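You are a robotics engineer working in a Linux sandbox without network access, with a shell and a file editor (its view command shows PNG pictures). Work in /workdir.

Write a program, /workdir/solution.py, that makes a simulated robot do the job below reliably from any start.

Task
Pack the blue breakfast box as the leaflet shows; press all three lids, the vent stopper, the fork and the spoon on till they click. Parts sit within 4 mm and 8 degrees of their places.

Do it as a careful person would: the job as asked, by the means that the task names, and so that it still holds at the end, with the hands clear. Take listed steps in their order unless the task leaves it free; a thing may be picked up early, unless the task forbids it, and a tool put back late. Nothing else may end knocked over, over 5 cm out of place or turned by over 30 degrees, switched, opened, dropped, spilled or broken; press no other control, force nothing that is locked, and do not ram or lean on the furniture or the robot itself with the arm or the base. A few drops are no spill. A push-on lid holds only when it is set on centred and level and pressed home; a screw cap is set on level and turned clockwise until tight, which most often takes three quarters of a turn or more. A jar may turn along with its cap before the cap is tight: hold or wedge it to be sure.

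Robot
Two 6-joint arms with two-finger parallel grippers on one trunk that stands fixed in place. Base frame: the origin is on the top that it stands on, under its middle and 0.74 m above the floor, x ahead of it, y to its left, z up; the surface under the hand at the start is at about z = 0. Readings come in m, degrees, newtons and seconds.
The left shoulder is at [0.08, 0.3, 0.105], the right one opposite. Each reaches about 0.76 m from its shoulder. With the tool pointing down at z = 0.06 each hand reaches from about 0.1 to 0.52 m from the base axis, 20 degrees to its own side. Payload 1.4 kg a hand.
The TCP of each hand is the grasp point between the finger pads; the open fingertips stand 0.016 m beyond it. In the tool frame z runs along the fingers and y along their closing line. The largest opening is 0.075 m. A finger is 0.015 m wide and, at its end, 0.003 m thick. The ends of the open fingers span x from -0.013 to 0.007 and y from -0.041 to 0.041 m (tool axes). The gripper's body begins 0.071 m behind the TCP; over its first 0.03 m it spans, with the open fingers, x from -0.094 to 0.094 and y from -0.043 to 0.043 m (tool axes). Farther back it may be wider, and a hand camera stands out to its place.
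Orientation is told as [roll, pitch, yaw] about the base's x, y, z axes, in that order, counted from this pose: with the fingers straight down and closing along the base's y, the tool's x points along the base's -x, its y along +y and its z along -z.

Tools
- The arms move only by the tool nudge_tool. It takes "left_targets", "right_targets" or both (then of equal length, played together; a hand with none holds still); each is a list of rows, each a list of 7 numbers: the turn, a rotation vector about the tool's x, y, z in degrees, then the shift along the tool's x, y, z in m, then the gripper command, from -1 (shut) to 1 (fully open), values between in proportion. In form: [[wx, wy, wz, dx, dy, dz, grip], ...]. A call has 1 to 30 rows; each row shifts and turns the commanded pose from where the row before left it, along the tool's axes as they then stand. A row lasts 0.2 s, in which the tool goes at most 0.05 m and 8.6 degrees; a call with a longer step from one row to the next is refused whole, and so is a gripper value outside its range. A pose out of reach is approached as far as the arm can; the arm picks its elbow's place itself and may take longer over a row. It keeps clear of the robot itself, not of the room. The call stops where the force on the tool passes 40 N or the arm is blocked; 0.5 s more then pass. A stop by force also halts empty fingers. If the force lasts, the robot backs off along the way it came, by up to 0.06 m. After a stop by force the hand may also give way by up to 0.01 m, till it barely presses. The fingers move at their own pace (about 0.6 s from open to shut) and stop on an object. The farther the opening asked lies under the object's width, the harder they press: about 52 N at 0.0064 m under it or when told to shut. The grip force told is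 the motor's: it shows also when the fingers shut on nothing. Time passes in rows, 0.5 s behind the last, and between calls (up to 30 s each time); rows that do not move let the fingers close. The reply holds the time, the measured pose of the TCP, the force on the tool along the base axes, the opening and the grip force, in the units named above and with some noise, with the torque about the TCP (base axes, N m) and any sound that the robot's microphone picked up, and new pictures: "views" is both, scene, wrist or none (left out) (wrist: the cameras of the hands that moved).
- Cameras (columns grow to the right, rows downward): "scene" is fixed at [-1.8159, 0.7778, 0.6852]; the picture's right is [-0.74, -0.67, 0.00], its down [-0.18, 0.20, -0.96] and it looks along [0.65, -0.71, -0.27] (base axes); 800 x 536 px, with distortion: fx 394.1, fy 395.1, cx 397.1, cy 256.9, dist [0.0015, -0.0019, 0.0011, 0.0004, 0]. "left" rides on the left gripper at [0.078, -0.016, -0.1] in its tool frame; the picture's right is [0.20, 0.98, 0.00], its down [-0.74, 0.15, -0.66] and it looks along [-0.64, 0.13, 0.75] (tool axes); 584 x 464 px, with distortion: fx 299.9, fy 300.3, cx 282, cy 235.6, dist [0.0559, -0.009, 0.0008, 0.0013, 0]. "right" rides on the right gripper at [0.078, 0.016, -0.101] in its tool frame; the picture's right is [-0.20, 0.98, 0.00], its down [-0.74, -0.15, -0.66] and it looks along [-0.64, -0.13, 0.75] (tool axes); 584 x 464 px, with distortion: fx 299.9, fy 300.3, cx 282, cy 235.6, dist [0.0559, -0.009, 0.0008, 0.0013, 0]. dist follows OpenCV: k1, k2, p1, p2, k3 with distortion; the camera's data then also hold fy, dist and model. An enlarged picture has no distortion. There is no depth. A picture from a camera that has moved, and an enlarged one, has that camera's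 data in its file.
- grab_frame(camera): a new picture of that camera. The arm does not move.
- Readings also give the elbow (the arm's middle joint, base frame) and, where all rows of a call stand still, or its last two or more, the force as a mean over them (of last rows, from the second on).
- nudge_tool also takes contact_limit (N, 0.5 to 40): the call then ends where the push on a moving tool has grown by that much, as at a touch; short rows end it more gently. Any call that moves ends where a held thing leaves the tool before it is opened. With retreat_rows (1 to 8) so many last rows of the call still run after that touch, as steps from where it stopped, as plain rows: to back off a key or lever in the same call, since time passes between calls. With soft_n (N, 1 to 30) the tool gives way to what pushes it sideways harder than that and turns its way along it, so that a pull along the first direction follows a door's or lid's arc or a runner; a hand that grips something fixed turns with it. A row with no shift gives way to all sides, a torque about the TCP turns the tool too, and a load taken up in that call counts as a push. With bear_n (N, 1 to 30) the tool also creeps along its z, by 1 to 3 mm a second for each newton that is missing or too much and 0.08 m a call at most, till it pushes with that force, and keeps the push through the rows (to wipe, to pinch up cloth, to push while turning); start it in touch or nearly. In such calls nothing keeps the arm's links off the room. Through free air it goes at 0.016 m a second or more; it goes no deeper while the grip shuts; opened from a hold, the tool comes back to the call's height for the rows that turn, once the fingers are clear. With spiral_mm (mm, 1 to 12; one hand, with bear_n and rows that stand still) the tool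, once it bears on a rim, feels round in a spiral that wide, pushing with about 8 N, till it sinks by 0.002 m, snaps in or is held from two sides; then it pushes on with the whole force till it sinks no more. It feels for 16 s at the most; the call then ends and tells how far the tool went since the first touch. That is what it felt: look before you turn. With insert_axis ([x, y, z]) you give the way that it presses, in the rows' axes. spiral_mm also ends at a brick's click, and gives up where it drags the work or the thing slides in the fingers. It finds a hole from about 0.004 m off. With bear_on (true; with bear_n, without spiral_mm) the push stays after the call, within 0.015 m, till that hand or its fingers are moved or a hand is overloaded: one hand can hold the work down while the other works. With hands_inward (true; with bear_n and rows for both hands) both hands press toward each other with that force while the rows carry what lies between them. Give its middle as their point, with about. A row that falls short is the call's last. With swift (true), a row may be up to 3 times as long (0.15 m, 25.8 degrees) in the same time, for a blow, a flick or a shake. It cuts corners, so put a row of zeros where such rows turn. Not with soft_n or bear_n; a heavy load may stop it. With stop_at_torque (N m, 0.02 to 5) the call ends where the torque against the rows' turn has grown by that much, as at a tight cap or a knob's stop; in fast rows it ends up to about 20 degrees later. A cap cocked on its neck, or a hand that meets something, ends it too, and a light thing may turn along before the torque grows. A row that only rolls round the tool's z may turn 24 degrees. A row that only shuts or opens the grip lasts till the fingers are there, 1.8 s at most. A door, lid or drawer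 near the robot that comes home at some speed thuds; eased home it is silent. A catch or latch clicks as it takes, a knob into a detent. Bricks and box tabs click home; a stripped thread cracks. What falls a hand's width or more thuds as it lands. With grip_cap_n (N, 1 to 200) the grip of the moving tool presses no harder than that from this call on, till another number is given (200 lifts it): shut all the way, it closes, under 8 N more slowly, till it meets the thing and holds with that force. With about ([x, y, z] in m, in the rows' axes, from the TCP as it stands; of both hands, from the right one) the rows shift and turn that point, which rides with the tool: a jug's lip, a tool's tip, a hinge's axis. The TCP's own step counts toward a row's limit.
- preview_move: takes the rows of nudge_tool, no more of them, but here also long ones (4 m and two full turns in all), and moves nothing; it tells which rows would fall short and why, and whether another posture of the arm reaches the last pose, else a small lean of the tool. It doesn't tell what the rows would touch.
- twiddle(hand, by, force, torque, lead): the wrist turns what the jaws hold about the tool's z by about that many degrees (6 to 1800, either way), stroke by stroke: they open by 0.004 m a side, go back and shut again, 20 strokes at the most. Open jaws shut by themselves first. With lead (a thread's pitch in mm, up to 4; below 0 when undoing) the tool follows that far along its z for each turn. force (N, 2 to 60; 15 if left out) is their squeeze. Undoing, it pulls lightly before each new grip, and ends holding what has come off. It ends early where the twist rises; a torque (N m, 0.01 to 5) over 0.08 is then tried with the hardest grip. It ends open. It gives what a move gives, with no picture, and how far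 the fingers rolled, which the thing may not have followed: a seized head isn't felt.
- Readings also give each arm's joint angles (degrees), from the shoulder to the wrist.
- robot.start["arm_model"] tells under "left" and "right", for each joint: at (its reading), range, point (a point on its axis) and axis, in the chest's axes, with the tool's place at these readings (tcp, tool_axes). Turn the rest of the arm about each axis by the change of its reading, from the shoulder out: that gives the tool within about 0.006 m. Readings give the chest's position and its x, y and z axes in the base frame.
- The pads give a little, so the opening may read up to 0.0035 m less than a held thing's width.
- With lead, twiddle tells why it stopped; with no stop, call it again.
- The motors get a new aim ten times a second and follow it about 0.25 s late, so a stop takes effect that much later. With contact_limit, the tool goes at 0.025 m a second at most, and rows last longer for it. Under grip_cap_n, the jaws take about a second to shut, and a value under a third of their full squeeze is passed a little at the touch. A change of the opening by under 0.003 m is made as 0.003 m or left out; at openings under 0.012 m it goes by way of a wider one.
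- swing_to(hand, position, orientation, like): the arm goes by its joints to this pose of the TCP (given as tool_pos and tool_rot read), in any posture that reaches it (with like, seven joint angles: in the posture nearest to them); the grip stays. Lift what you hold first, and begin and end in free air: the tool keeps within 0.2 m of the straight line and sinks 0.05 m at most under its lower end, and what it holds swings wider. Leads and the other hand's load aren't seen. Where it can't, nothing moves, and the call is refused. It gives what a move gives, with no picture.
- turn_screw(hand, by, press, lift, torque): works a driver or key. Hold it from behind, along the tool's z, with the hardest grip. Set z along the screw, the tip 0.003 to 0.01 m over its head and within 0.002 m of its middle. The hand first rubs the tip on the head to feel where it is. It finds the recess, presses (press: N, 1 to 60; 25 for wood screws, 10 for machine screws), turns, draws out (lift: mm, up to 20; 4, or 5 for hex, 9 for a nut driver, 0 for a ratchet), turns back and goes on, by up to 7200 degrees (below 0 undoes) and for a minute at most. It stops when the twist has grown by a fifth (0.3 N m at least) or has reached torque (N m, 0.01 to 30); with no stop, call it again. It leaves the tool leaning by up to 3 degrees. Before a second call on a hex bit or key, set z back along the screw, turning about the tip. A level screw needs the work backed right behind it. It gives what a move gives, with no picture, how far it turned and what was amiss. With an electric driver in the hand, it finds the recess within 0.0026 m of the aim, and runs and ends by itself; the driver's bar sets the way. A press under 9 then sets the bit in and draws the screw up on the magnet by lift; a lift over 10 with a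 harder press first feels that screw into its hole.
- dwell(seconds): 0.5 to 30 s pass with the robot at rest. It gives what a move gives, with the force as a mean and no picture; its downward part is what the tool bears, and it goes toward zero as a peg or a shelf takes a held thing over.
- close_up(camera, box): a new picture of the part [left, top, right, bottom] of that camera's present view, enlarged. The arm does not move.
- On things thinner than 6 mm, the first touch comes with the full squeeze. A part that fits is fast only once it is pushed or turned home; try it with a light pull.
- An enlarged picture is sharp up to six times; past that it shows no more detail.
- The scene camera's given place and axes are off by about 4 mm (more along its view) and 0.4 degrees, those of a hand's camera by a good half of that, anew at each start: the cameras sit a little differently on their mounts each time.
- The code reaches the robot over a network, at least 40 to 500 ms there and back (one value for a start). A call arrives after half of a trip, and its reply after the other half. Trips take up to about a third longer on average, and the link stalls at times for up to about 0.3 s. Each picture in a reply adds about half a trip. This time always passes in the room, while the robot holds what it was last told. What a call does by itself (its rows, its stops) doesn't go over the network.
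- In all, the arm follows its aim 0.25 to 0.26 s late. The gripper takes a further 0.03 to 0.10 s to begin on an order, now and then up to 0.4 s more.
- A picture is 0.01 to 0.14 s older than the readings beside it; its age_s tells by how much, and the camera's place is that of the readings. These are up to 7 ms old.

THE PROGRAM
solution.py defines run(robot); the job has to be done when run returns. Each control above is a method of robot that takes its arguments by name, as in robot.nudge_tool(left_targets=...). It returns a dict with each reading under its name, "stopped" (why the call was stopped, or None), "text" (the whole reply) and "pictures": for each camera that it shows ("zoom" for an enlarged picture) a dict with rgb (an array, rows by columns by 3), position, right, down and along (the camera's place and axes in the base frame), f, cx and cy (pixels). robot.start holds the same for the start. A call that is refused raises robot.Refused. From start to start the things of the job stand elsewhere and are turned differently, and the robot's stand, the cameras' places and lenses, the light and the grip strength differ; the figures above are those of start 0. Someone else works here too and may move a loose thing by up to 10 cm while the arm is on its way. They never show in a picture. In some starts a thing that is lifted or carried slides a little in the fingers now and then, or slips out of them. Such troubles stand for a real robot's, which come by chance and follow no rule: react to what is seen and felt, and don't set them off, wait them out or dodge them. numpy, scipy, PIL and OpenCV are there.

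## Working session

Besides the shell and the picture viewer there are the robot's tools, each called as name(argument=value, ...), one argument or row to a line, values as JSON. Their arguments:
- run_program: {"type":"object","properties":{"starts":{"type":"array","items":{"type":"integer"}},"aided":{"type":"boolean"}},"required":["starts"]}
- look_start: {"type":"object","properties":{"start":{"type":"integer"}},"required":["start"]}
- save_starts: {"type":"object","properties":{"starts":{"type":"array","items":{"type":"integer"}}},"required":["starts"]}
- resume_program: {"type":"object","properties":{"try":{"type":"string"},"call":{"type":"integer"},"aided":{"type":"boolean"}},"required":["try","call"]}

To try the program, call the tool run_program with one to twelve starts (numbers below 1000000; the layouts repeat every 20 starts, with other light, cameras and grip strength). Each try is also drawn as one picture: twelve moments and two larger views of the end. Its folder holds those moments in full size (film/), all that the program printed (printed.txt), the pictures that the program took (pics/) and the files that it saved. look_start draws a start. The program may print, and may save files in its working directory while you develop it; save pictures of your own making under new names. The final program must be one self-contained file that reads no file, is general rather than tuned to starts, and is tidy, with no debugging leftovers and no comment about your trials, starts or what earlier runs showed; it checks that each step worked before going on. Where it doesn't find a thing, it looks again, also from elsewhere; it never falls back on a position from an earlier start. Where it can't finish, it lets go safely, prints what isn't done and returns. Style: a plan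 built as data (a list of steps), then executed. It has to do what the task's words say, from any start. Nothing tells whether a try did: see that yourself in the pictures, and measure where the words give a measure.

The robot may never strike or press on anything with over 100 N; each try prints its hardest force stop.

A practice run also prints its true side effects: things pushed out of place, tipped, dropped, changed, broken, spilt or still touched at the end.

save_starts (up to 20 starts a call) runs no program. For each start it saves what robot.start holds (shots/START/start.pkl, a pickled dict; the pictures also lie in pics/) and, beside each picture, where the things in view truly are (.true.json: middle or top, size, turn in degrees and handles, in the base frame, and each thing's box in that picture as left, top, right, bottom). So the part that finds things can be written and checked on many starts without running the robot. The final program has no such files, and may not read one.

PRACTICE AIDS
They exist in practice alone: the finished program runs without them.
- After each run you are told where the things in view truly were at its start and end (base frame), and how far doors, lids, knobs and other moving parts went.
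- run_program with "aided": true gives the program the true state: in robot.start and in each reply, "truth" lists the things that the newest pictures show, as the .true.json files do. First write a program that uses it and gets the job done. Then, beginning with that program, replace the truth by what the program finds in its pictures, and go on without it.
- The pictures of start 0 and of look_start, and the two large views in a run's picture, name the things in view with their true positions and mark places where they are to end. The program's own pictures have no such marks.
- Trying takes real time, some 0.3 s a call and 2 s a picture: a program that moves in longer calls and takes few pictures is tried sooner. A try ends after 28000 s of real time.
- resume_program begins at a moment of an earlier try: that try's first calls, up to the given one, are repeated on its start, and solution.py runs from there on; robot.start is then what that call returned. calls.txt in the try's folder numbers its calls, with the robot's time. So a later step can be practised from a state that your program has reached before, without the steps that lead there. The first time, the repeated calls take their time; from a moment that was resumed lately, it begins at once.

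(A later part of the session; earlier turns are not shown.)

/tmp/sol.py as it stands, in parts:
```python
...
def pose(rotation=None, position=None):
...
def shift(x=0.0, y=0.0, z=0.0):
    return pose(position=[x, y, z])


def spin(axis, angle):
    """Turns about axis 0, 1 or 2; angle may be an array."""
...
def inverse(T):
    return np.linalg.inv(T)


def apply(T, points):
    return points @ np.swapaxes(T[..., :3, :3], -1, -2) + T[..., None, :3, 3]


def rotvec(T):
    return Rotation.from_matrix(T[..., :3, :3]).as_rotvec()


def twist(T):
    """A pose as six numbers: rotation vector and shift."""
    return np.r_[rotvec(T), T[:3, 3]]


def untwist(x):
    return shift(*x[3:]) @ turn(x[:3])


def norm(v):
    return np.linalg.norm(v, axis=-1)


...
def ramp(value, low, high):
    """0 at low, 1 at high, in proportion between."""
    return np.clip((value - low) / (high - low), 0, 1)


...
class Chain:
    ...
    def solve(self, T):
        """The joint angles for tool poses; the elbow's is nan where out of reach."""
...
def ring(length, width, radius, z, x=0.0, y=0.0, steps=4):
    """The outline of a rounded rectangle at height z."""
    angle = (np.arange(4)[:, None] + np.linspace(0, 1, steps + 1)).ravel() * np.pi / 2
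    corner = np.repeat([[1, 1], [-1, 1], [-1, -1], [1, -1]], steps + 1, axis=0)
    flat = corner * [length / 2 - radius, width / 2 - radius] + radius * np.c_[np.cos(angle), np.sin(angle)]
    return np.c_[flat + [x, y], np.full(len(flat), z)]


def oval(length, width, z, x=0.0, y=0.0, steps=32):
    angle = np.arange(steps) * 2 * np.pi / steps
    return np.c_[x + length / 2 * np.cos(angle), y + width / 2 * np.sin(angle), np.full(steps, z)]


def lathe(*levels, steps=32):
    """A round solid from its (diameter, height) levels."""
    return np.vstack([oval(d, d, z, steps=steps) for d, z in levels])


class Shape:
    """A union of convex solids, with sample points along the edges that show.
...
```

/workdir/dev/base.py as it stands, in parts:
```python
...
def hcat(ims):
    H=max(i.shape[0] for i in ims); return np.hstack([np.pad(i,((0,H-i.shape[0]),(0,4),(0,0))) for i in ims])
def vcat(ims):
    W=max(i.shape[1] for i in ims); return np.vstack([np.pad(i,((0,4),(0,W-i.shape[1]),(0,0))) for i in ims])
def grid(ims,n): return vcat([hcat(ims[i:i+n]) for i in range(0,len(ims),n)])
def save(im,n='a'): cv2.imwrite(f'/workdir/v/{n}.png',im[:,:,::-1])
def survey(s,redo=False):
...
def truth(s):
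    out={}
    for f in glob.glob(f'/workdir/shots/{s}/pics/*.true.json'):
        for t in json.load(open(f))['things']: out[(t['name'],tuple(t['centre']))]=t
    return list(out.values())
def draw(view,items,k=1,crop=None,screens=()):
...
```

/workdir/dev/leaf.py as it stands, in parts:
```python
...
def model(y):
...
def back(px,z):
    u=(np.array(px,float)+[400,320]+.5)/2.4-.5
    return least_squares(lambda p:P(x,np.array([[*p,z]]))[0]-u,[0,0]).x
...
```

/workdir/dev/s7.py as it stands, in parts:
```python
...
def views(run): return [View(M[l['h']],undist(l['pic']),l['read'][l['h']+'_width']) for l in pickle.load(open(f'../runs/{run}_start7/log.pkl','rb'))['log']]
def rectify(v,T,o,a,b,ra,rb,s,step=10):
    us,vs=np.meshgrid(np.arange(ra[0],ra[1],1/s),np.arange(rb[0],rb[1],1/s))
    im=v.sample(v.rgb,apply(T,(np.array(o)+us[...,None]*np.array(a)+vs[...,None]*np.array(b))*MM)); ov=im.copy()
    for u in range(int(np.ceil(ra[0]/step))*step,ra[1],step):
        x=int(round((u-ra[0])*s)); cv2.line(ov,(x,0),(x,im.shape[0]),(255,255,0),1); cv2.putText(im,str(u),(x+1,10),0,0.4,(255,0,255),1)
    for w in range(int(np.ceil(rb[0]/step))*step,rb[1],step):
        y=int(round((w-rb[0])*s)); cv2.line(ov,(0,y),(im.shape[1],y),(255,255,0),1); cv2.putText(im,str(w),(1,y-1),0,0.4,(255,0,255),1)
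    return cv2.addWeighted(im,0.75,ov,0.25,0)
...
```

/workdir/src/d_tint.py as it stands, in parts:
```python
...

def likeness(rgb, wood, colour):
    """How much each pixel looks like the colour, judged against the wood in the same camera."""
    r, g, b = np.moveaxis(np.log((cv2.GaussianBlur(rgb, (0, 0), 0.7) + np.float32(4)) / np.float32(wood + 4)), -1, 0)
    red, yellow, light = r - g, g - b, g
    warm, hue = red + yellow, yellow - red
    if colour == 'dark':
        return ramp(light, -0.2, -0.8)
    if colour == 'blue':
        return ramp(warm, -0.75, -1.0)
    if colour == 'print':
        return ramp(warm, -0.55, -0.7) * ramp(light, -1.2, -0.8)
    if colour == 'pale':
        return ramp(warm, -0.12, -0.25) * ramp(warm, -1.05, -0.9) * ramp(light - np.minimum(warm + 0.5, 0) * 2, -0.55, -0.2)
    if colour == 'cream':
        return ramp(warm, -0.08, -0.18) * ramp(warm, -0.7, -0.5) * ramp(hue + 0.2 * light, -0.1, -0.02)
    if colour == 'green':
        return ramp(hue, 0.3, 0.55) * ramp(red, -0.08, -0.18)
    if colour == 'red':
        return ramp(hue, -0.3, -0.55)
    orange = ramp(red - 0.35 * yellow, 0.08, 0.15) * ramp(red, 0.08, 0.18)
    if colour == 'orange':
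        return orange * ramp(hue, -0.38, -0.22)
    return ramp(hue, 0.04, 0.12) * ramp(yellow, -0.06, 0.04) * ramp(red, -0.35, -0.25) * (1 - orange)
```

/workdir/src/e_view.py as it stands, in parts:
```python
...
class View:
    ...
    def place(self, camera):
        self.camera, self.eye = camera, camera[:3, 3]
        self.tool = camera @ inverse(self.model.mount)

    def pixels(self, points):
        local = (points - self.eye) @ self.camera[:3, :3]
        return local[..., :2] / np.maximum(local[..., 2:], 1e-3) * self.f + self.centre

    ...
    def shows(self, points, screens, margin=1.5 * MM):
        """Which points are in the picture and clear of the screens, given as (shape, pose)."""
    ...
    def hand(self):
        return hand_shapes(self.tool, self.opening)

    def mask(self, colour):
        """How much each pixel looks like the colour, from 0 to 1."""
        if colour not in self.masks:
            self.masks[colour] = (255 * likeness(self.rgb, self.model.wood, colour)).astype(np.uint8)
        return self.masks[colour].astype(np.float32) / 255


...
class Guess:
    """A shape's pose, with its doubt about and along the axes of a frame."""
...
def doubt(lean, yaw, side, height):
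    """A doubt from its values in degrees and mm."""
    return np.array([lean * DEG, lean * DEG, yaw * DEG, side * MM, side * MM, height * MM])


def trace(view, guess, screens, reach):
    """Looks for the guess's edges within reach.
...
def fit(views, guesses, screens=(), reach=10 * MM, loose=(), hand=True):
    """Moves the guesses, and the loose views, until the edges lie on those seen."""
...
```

View /workdir/v/a.png

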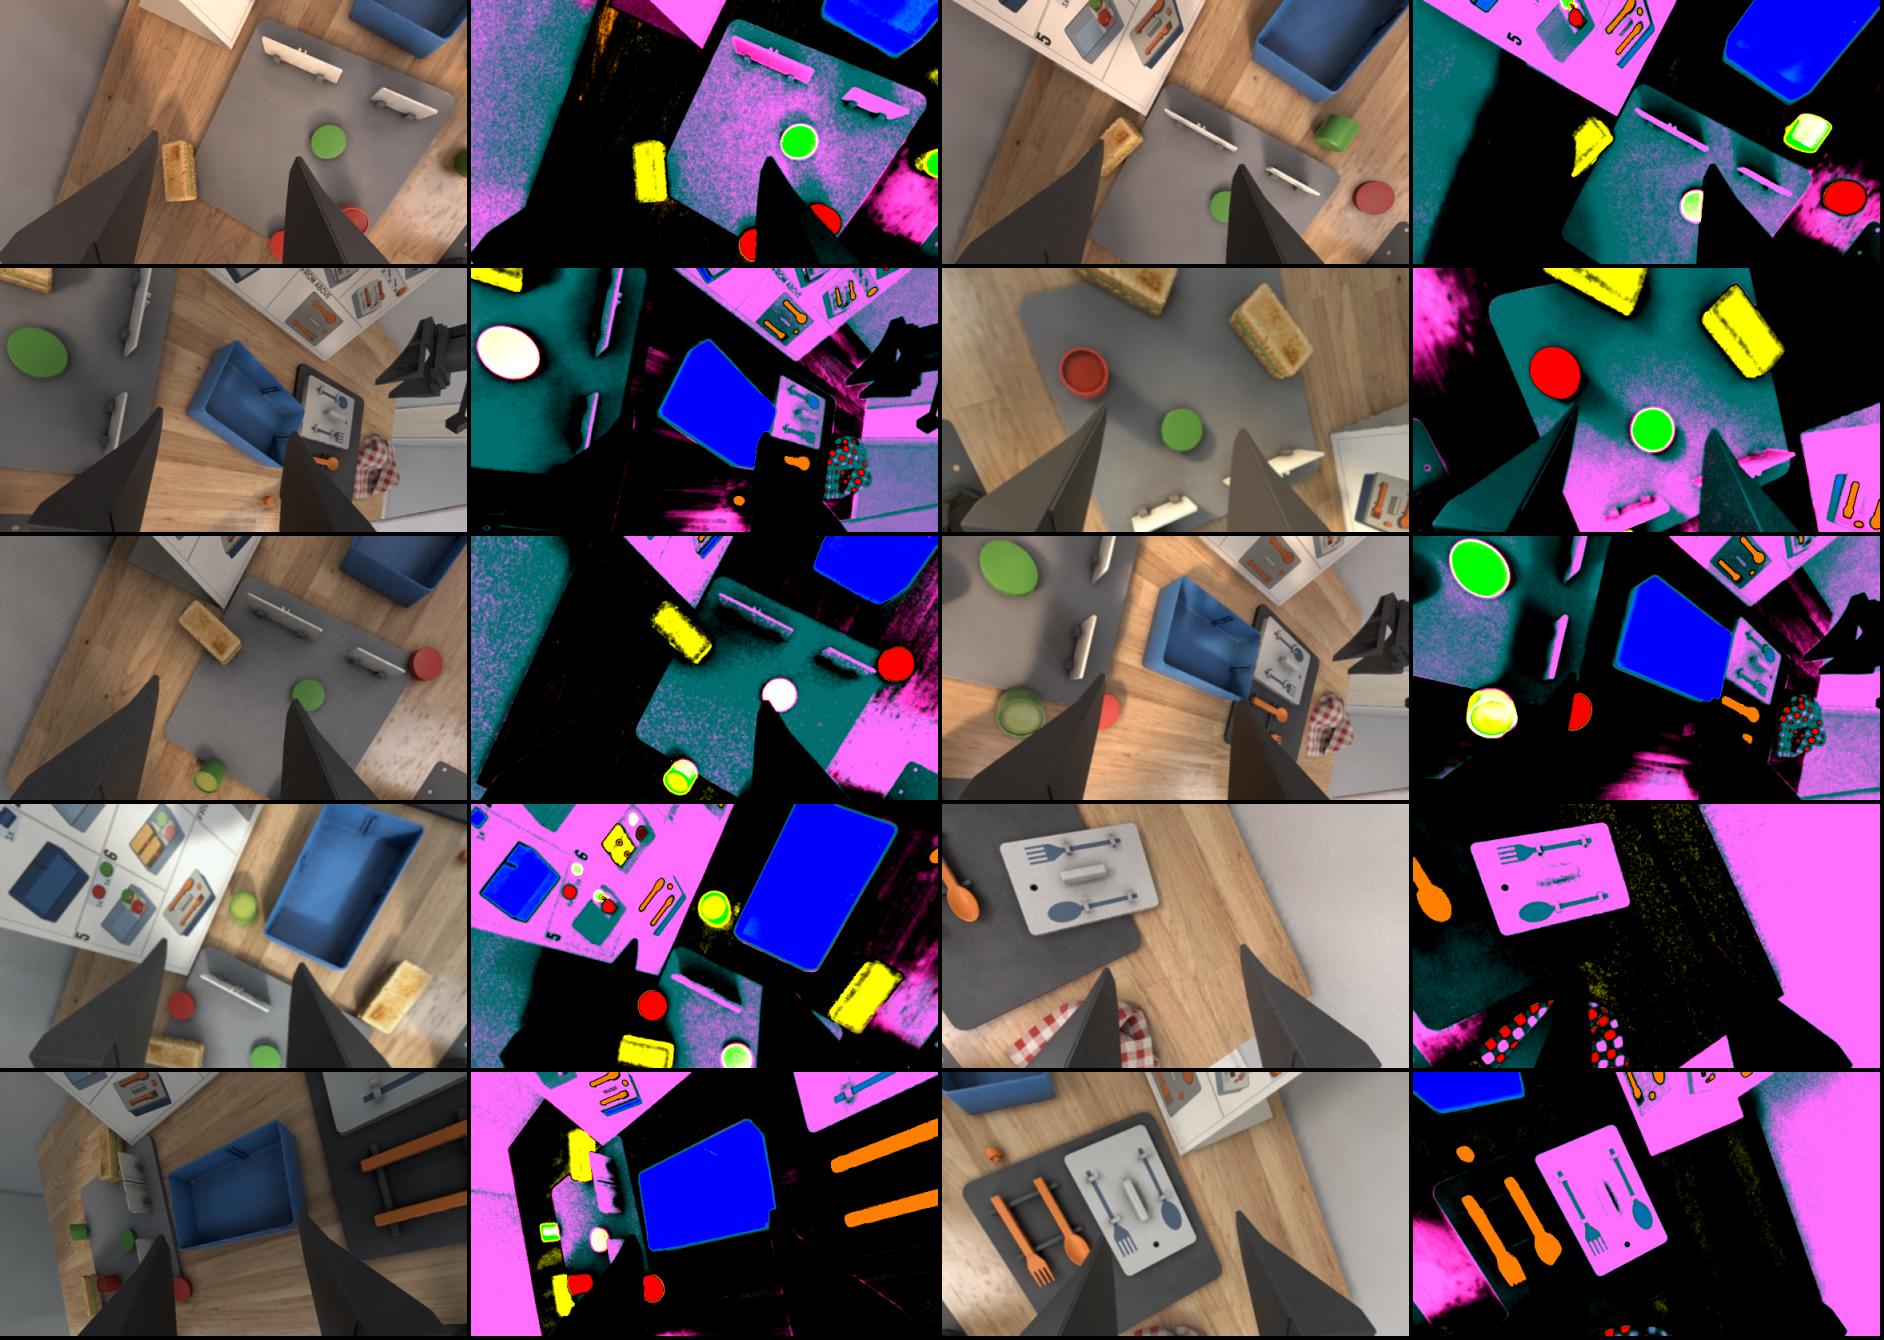

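```bash
cd /workdir/dev; python - <<'E'
from s7 import *
A,B=views('006'),views('007')
f=lambda v:cv2.resize(((v.rgb/255.)**0.8*255).astype(np.uint8),None,fx=.9,fy=.9,interpolation=cv2.INTER_AREA)
save(grid([f(v) for v in (B[2],B[3],B[4],A[8],A[9],A[10],A[11],A[13],B[0])],3))
E
```

```text
(no output)
```

View /workdir/v/a.png

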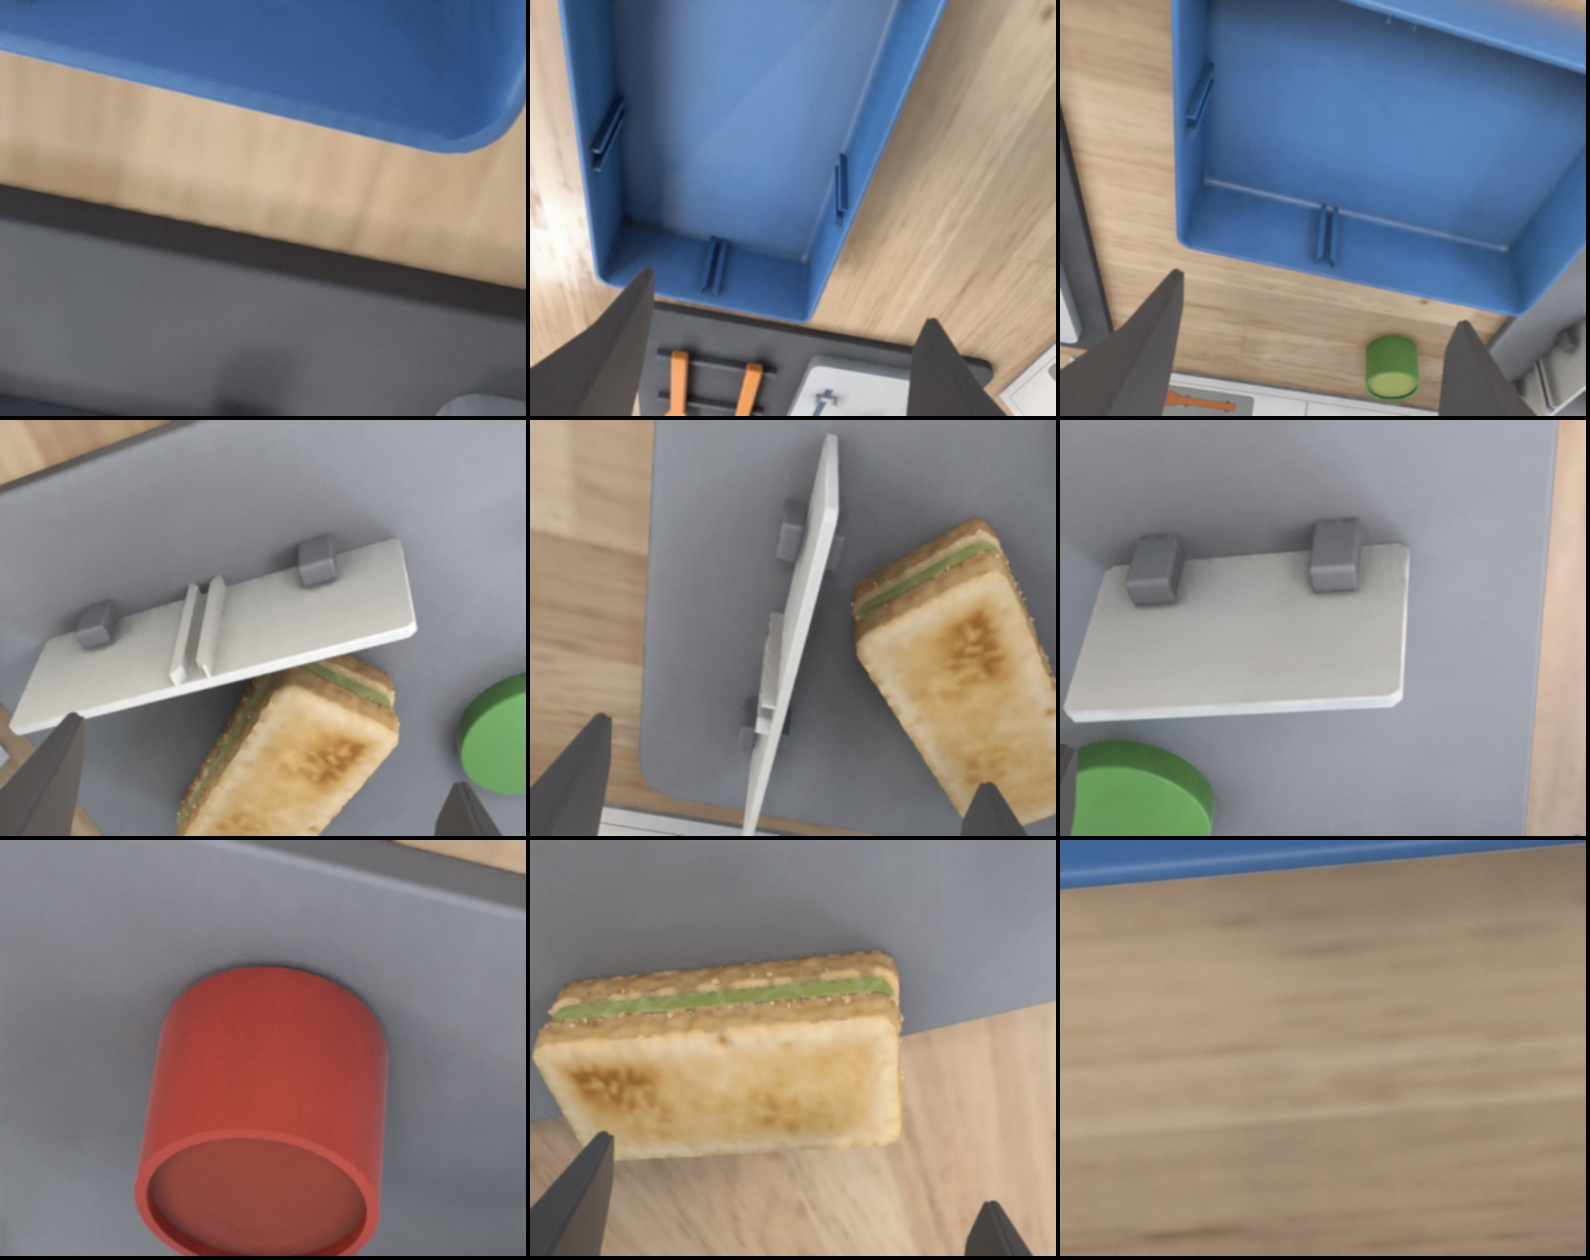

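```bash
cd /workdir; python - <<'E'
s=open('/workdir/src/d_tint.py').read()
a=s.index("    if colour == 'cream':"); b=s.index("    if colour == 'green':")
s=s[:a]+"""    if colour == 'cream':
        around = cv2.morphologyEx(light, cv2.MORPH_OPEN, np.ones((span, span)))
        return ramp(warm, -0.1, -0.2) * ramp(warm, -0.7, -0.5) * ramp(light - around + 2 * hue, -0.05, 0.2)
"""+s[b:]
s=s.replace("def likeness(rgb, wood, colour):","def likeness(rgb, wood, colour, span):").replace('''judged against the wood in the same camera."""''','''judged against the wood in the same camera.

    Cream is told from grey by being lighter than what lies within span pixels.
    """''')
s=s.replace("ramp(red, -0.35, -0.25)","ramp(red, -0.28, -0.18)")
open('/workdir/src/d_tint.py','w').write(s)
s=open('/workdir/src/e_view.py').read()
s=s.replace("""            self.masks[colour] = (255 * likeness(self.rgb, self.model.wood, colour)).astype(np.uint8)""","""            like = likeness(self.rgb, self.model.wood, colour, int(self.f / 8) * 2 + 1)
            self.masks[colour] = (255 * like).astype(np.uint8)""")
open('/workdir/src/e_view.py','w').write(s)
E
cd dev; cat > dim.py <<'E'
from s7 import *
from scipy.spatial import cKDTree
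def dimfit(make,p0,sig,colour,data,iters=4,reach=5*MM):
    "data: list of (views, pose, doubt)"
    p=np.array(p0,float); sig=np.array(sig,float); G=[]
    for V,T,d in data:
        g=Guess(make(*p),colour,T,d); fit(V,[g],reach=reach); G.append(g)
    data=[([copy(v) for v in V],T,d) for V,T,d in data]; home=[[v.camera for v in V] for V,_,_ in data]
    for it in range(iters):
        sh=make(*p); dp=[]
        for k in range(len(p)):
            q=p.copy(); q[k]+=0.02; s2=make(*q); i=cKDTree(np.c_[s2.points,np.abs(s2.tangents)*0.003]).query(np.c_[sh.points,np.abs(sh.tangents)*0.003])[1]; d=(s2.points[i]-sh.points)/0.02
            d-=sh.tangents*(d*sh.tangents).sum(1)[:,None]; d[norm(d)>3*MM]=0; dp.append(d)
        tree=cKDTree(sh.points); H=np.diag(sig**-2); b=(np.array(p0)-p)/sig**2; back=[]; tot=[]
        for g,(V,T,d),hm in zip(G,data,home):
            g.shape=sh; n=len(p)+6+6*len(V); Hh=np.zeros((n,n)); bb=np.zeros(n); o=g.pose[:3,3]; F=shift(*o)
            pr=np.r_[d,np.tile(doubt(0.1,0.1,0.7,0.7),len(V))]**-2; Hh[len(p):,len(p):]=np.diag(pr)
            bb[len(p):]=-pr*np.concatenate([twist(inverse(F)@a@inverse(c)@F) for a,c in zip([g.pose]+[v.camera for v in V],[T]+hm)])
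            for j,v in enumerate(V):
                t=trace(v,g,v.hand(),(1.5 if it<2 else 1)*MM)
                if not t: continue
                L,pl,ln,fo,prec,_=t; idx=tree.query(L)[1]; X=apply(g.pose,L); pl=pl@v.camera[:3,:3].T; miss=(pl*(X-v.eye)).sum(1); J=np.zeros((len(L),n))
                for k in range(len(p)): J[:,k]=((dp[k][idx]@g.pose[:3,:3].T)*pl).sum(1)
                J[:,len(p):len(p)+6]=np.c_[np.cross(X-o,pl),pl]; J[:,len(p)+6+6*j:len(p)+12+6*j]=-J[:,len(p):len(p)+6]
                w=fo*ln/(8*MM)/(prec**2+miss**2); Hh+=J.T@(w[:,None]*J); bb-=J.T@(w*miss); tot.append(np.abs(miss[fo>0.5]))
            m=len(p); A=np.linalg.inv(Hh[m:,m:]); H+=Hh[:m,:m]-Hh[:m,m:]@A@Hh[m:,:m]; b+=bb[:m]-Hh[:m,m:]@A@bb[m:]; back.append((A,Hh[m:,:m],bb[m:],F))
        st=np.linalg.solve(H,b); p+=st
        for g,(V,_,_),(A,C,bb,F) in zip(G,data,back):
            x=(A@(bb-C@st)).reshape(-1,6); g.pose=F@untwist(x[0])@inverse(F)@g.pose
            for v,y in zip(V,x[1:]): v.place(F@untwist(y)@inverse(F)@v.camera)
    print(make.__name__,dict(zip(make.__code__.co_varnames,p.round(2).tolist())),'sd',np.sqrt(np.diag(np.linalg.inv(H))),'med miss %.2f'%(np.median(np.concatenate(tot))/MM))
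    return p,G,[d[0] for d in data]
def tpose(s,name,dyaw=0,z=None):
    t=[t for t in truth(s) if t['name']==name][0]; return shift(*t['centre'][:2],t['foot_top_z'][0] if z is None else z)@spin(2,(t['yaw']+dyaw)*DEG)
def near(V,T,dist=0.36,n=6):
    p=T[:3,3][None]+[0,0,0.02]; return sorted([v for v in V if v.shows(p,v.hand())[0] and norm(v.eye-p[0])<dist],key=lambda v:norm(v.eye-p[0])/v.f)[:n]
SV={s:survey(s)[1] for s in (0,2,5,9,15)}
A,B=views('006'),views('007')
E
cat > d1.py <<'E'
from dim import *
def box(L,W,r,wall,h,taper):
    inner=ring(L-2*wall,W-2*wall,r-wall,h); outer=np.vstack([ring(L,W,r,h),ring(L-2*taper,W-2*taper,r,0)])
    return Shape([outer],loops=[inner],spacing=4)
d=doubt(0.2,3,8,0.7)
data=[(near(V,tpose(s,'blue breakfast box')),tpose(s,'blue breakfast box'),d) for s,V in SV.items()]+[([B[i] for i in (0,2,3,4)],shift(0.258,0.06,0)@spin(2,-91*DEG),d)]
p,G,VV=dimfit(box,[192,124,7,2.5,56,0.01],[1,1,2,1,0.3,1],'blue',data,6,12*MM)
for g,(V,T,_) in zip(G,data): print(twist(inverse(T)@g.pose)/U6,g.match,len(V))
pickle.dump((G[-1].pose,[v.camera for v in VV[-1]]),open('/tmp/box.pkl','wb'))
T=G[-1].pose; V=VV[-1]
save(vcat([hcat([rectify(V[3],T,(0,57,0),(1,0,0),(0,0,-1),(5,36),(-60,2),11,5),rectify(V[3],T,(91,0,0),(0,1,0),(0,0,-1),(-15,15),(-60,2),11,5),rectify(V[2],T,(91,0,0),(0,1,0),(0,0,-1),(-15,15),(-60,2),11,5),rectify(V[2],T,(20.5,0,0),(0,1,0),(0,0,-1),(-70,-45),(-60,2),11,5),rectify(V[3],T,(0,0,0),(1,0,0),(0,0,-1),(70,100),(-60,2),11,5)]),hcat([draw(V[i],[(G[-1].shape,T)]) for i in (1,2,3)])]))
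E
python d1.py
```

```text
box {'L': 190.69, 'W': 122.13, 'r': 7.25, 'wall': 2.01, 'h': 55.83, 'taper': 0.37} sd [0.56 0.35 0.64 0.07 0.29 0.63] med miss 0.10
[ 0.  0.  0. -0.  0.  0.] 0.0 0
[ 0.  0.  0. -0.  0.  0.] 0.0 0
[ 0.  0.  0. -0.  0.  0.] 0.0 0
[0. 0. 0. 0. 0. 0.] 0.0 0
[ 0.  0.  0. -0.  0.  0.] 0.0 0
[-0.1   0.09 -1.17  1.9   8.6  -0.87] 0.5802141781763818 4
```

View /workdir/v/a.png

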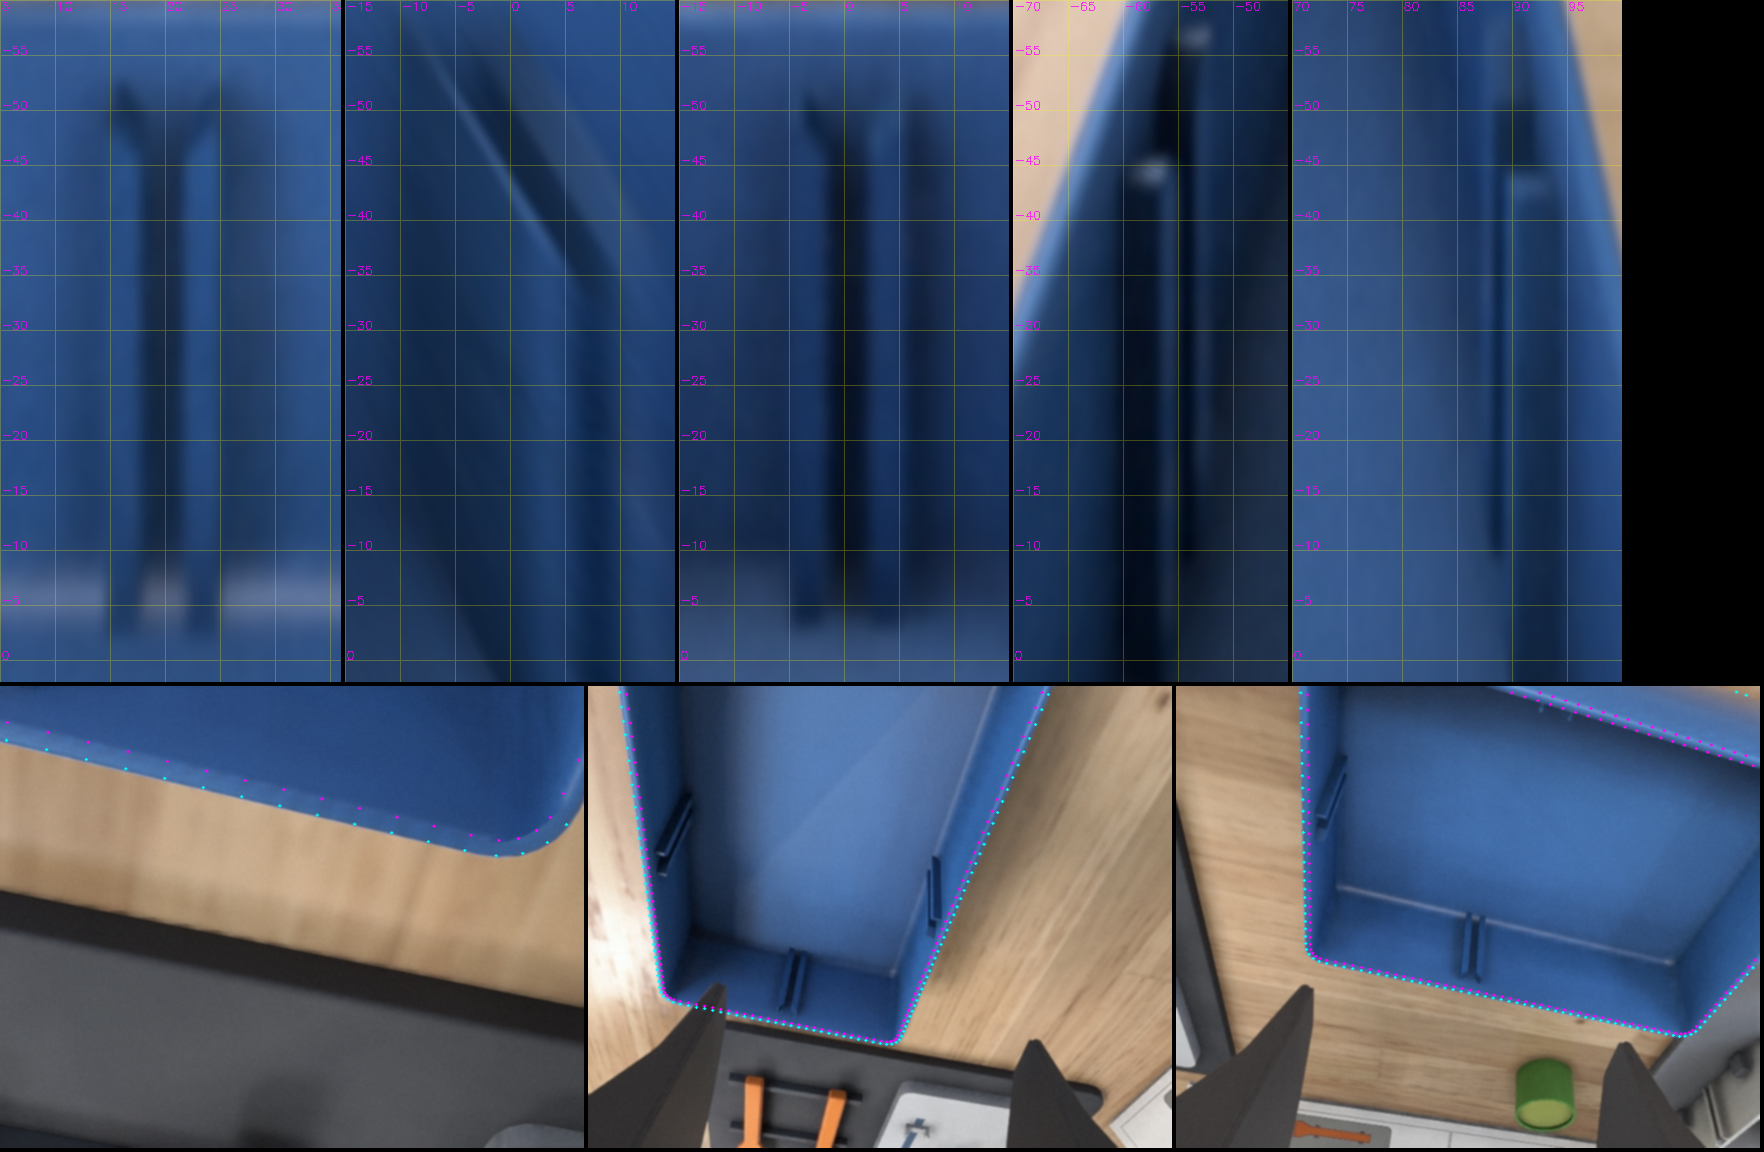

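```bash
cd /workdir/dev; sed -i 's/def near(V,T,dist=0.36,n=6)/def near(V,T,dist=0.48,n=6)/' dim.py; cat > d1.py <<'E'
from dim import *
def box(L,W,r,wall,h,taper):
    inner=ring(L-2*wall,W-2*wall,r-wall,h); outer=np.vstack([ring(L,W,r,h),ring(L-2*taper,W-2*taper,r,0)])
    return Shape([outer],loops=[inner],spacing=4)
def run(make,p0,sig,colour,name,d,extra=[],dyaw=0,reach=10*MM,skip=()):
    data=[(near(V,tpose(s,name)),tpose(s,name,dyaw),d) for s,V in SV.items() if s not in skip]
    if extra: data.append(([*extra],shift(0.004,-0.003,0)@tpose(7,name,dyaw),d))
    p,G,VV=dimfit(make,p0,sig,colour,data,6,reach)
    for g,(V,T,_) in zip(G,data): print('   ',np.r_[rotvec(g.pose@inverse(T)),(g.pose-T)[:3,3]]/U6,'%.2f'%g.match,len(V))
    return G,VV
d=doubt(0.2,3,8,1)
if __name__=='__main__':
    run(box,[192,124,7,2.5,56,0.01],[1,1,2,1,0.3,1],'blue','blue breakfast box',d)
    def pot(D,Db,h,wall): return Shape([lathe((Db-1.5,0),(Db,0.8),(D,h))],loops=[oval(D-2*wall,D-2*wall,h)])
    ims=[]
    G,VV=run(pot,[42,42,36,2],[1,1,.5,1],'red','red dip pot',d,[A[11]]); ims.append(draw(VV[-1][0],[(G[-1].shape,G[-1].pose)]))
    def cap(D,h,r): return Shape([lathe((D,0),(D,h-r),(D-0.6*r,h-0.3*r),(D-2*r,h))])
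    G,VV=run(cap,[48,10.5,1],[1,.5,.5],'green','green pot lid',d,[A[12],A[8],A[10]]); ims.append(draw(VV[-1][0],[(G[-1].shape,G[-1].pose)]))
    def stopper(D,h,r,plug): return Shape([lathe((D,plug),(D,h-r),(D-0.6*r,h-0.3*r),(D-2*r,h)),lathe((8,0),(8,plug))],spacing=2)
    G,VV=run(stopper,[18,17,2,5],[1,.5,.5,2],'orange','orange vent stopper',d,[B[8]]); ims.append(draw(VV[-1][0],[(G[-1].shape,G[-1].pose)]))
    def lid(L,W,r,h,Lb,Wb): return Shape([np.vstack([ring(L,W,r,h),ring(Lb,Wb,r,0)])],spacing=4)
    G,VV=run(lid,[198,130,10,10,199,131],[2,2,2,2,2,2],'pale','box lid',d,[B[6],A[17],A[19],A[15],A[16]]); ims+=[draw(VV[-1][i],[(G[-1].shape,G[-1].pose)]) for i in (0,1,2)]
    pickle.dump((G[-1].pose,[v.camera for v in VV[-1]]),open('/tmp/lid.pkl','wb'))
    save(grid(ims,3))
E
python d1.py
```

```text
box {'L': 188.44, 'W': 120.52, 'r': 6.14, 'wall': -0.1, 'h': 56.17, 'taper': -0.09} sd [0.14 0.09 0.2  0.03 0.19 0.08] med miss 0.28
    [ -0.08   0.1   -1.64 -10.72  -5.7    0.12] 0.45 6
    [-0.45  0.22 -1.   -7.72 -4.48  0.14] 0.51 6
    [-0.45  0.24 -0.85 -0.57 -1.96  0.84] 0.46 6
    [ -0.04   0.45   0.27 -11.95  -2.61   0.06] 0.37 6
    [ 0.14  0.37 -0.28 -7.9  -0.63  0.59] 0.48 6
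pot {'D': 42.53, 'Db': 41.91, 'h': 35.46, 'wall': 2.3} sd [0.13 0.21 0.26 0.07] med miss 0.09
    [ 0.01  0.03  0.14 -4.63 -4.3   0.38] 0.87 2
    [-0.04 -0.    0.08 -3.01 -3.8  -0.03] 0.93 2
    [-0.06  0.01  0.02  1.53 -1.11  0.01] 0.93 2
    [  0.04   0.03   0.25 -11.14  -3.56  -0.02] 0.88 2
    [ 0.01  0.04 -0.03 -6.75 -1.2   0.29] 0.88 3
    [-0.04 -0.05 -0.2  13.9   1.63 -0.51] 0.99 1Traceback (most recent call last):
  File "/workdir/dev/d1.py", line 18, in <module>
    G,VV=run(cap,[48,10.5,1],[1,.5,.5],'green','green pot lid',d,[A[12],A[8],A[10]]); ims.append(draw(VV[-1][0],[(G[-1].shape,G[-1].pose)]))
         ~~~^^^^^^^^^^^^^^^^^^^^^^^^^^^^^^^^^^^^^^^^^^^^^^^^^^^^^^^^^^^^^^^^^^^^^^^^
  File "/workdir/dev/d1.py", line 6, in run
    data=[(near(V,tpose(s,name)),tpose(s,name,dyaw),d) for s,V in SV.items() if s not in skip]
                  ~~~~~^^^^^^^^
  File "/workdir/dev/dim.py", line 34, in tpose
    t=[t for t in truth(s) if t['name']==name][0]; return shift(*t['centre'][:2],t['foot_top_z'][0] if z is None else z)@spin(2,(t['yaw']+dyaw)*DEG)
      ~~~~~~~~~~~~~~~~~~~~~~~~~~~~~~~~~~~~~~~~^^^
IndexError: list index out of range
```

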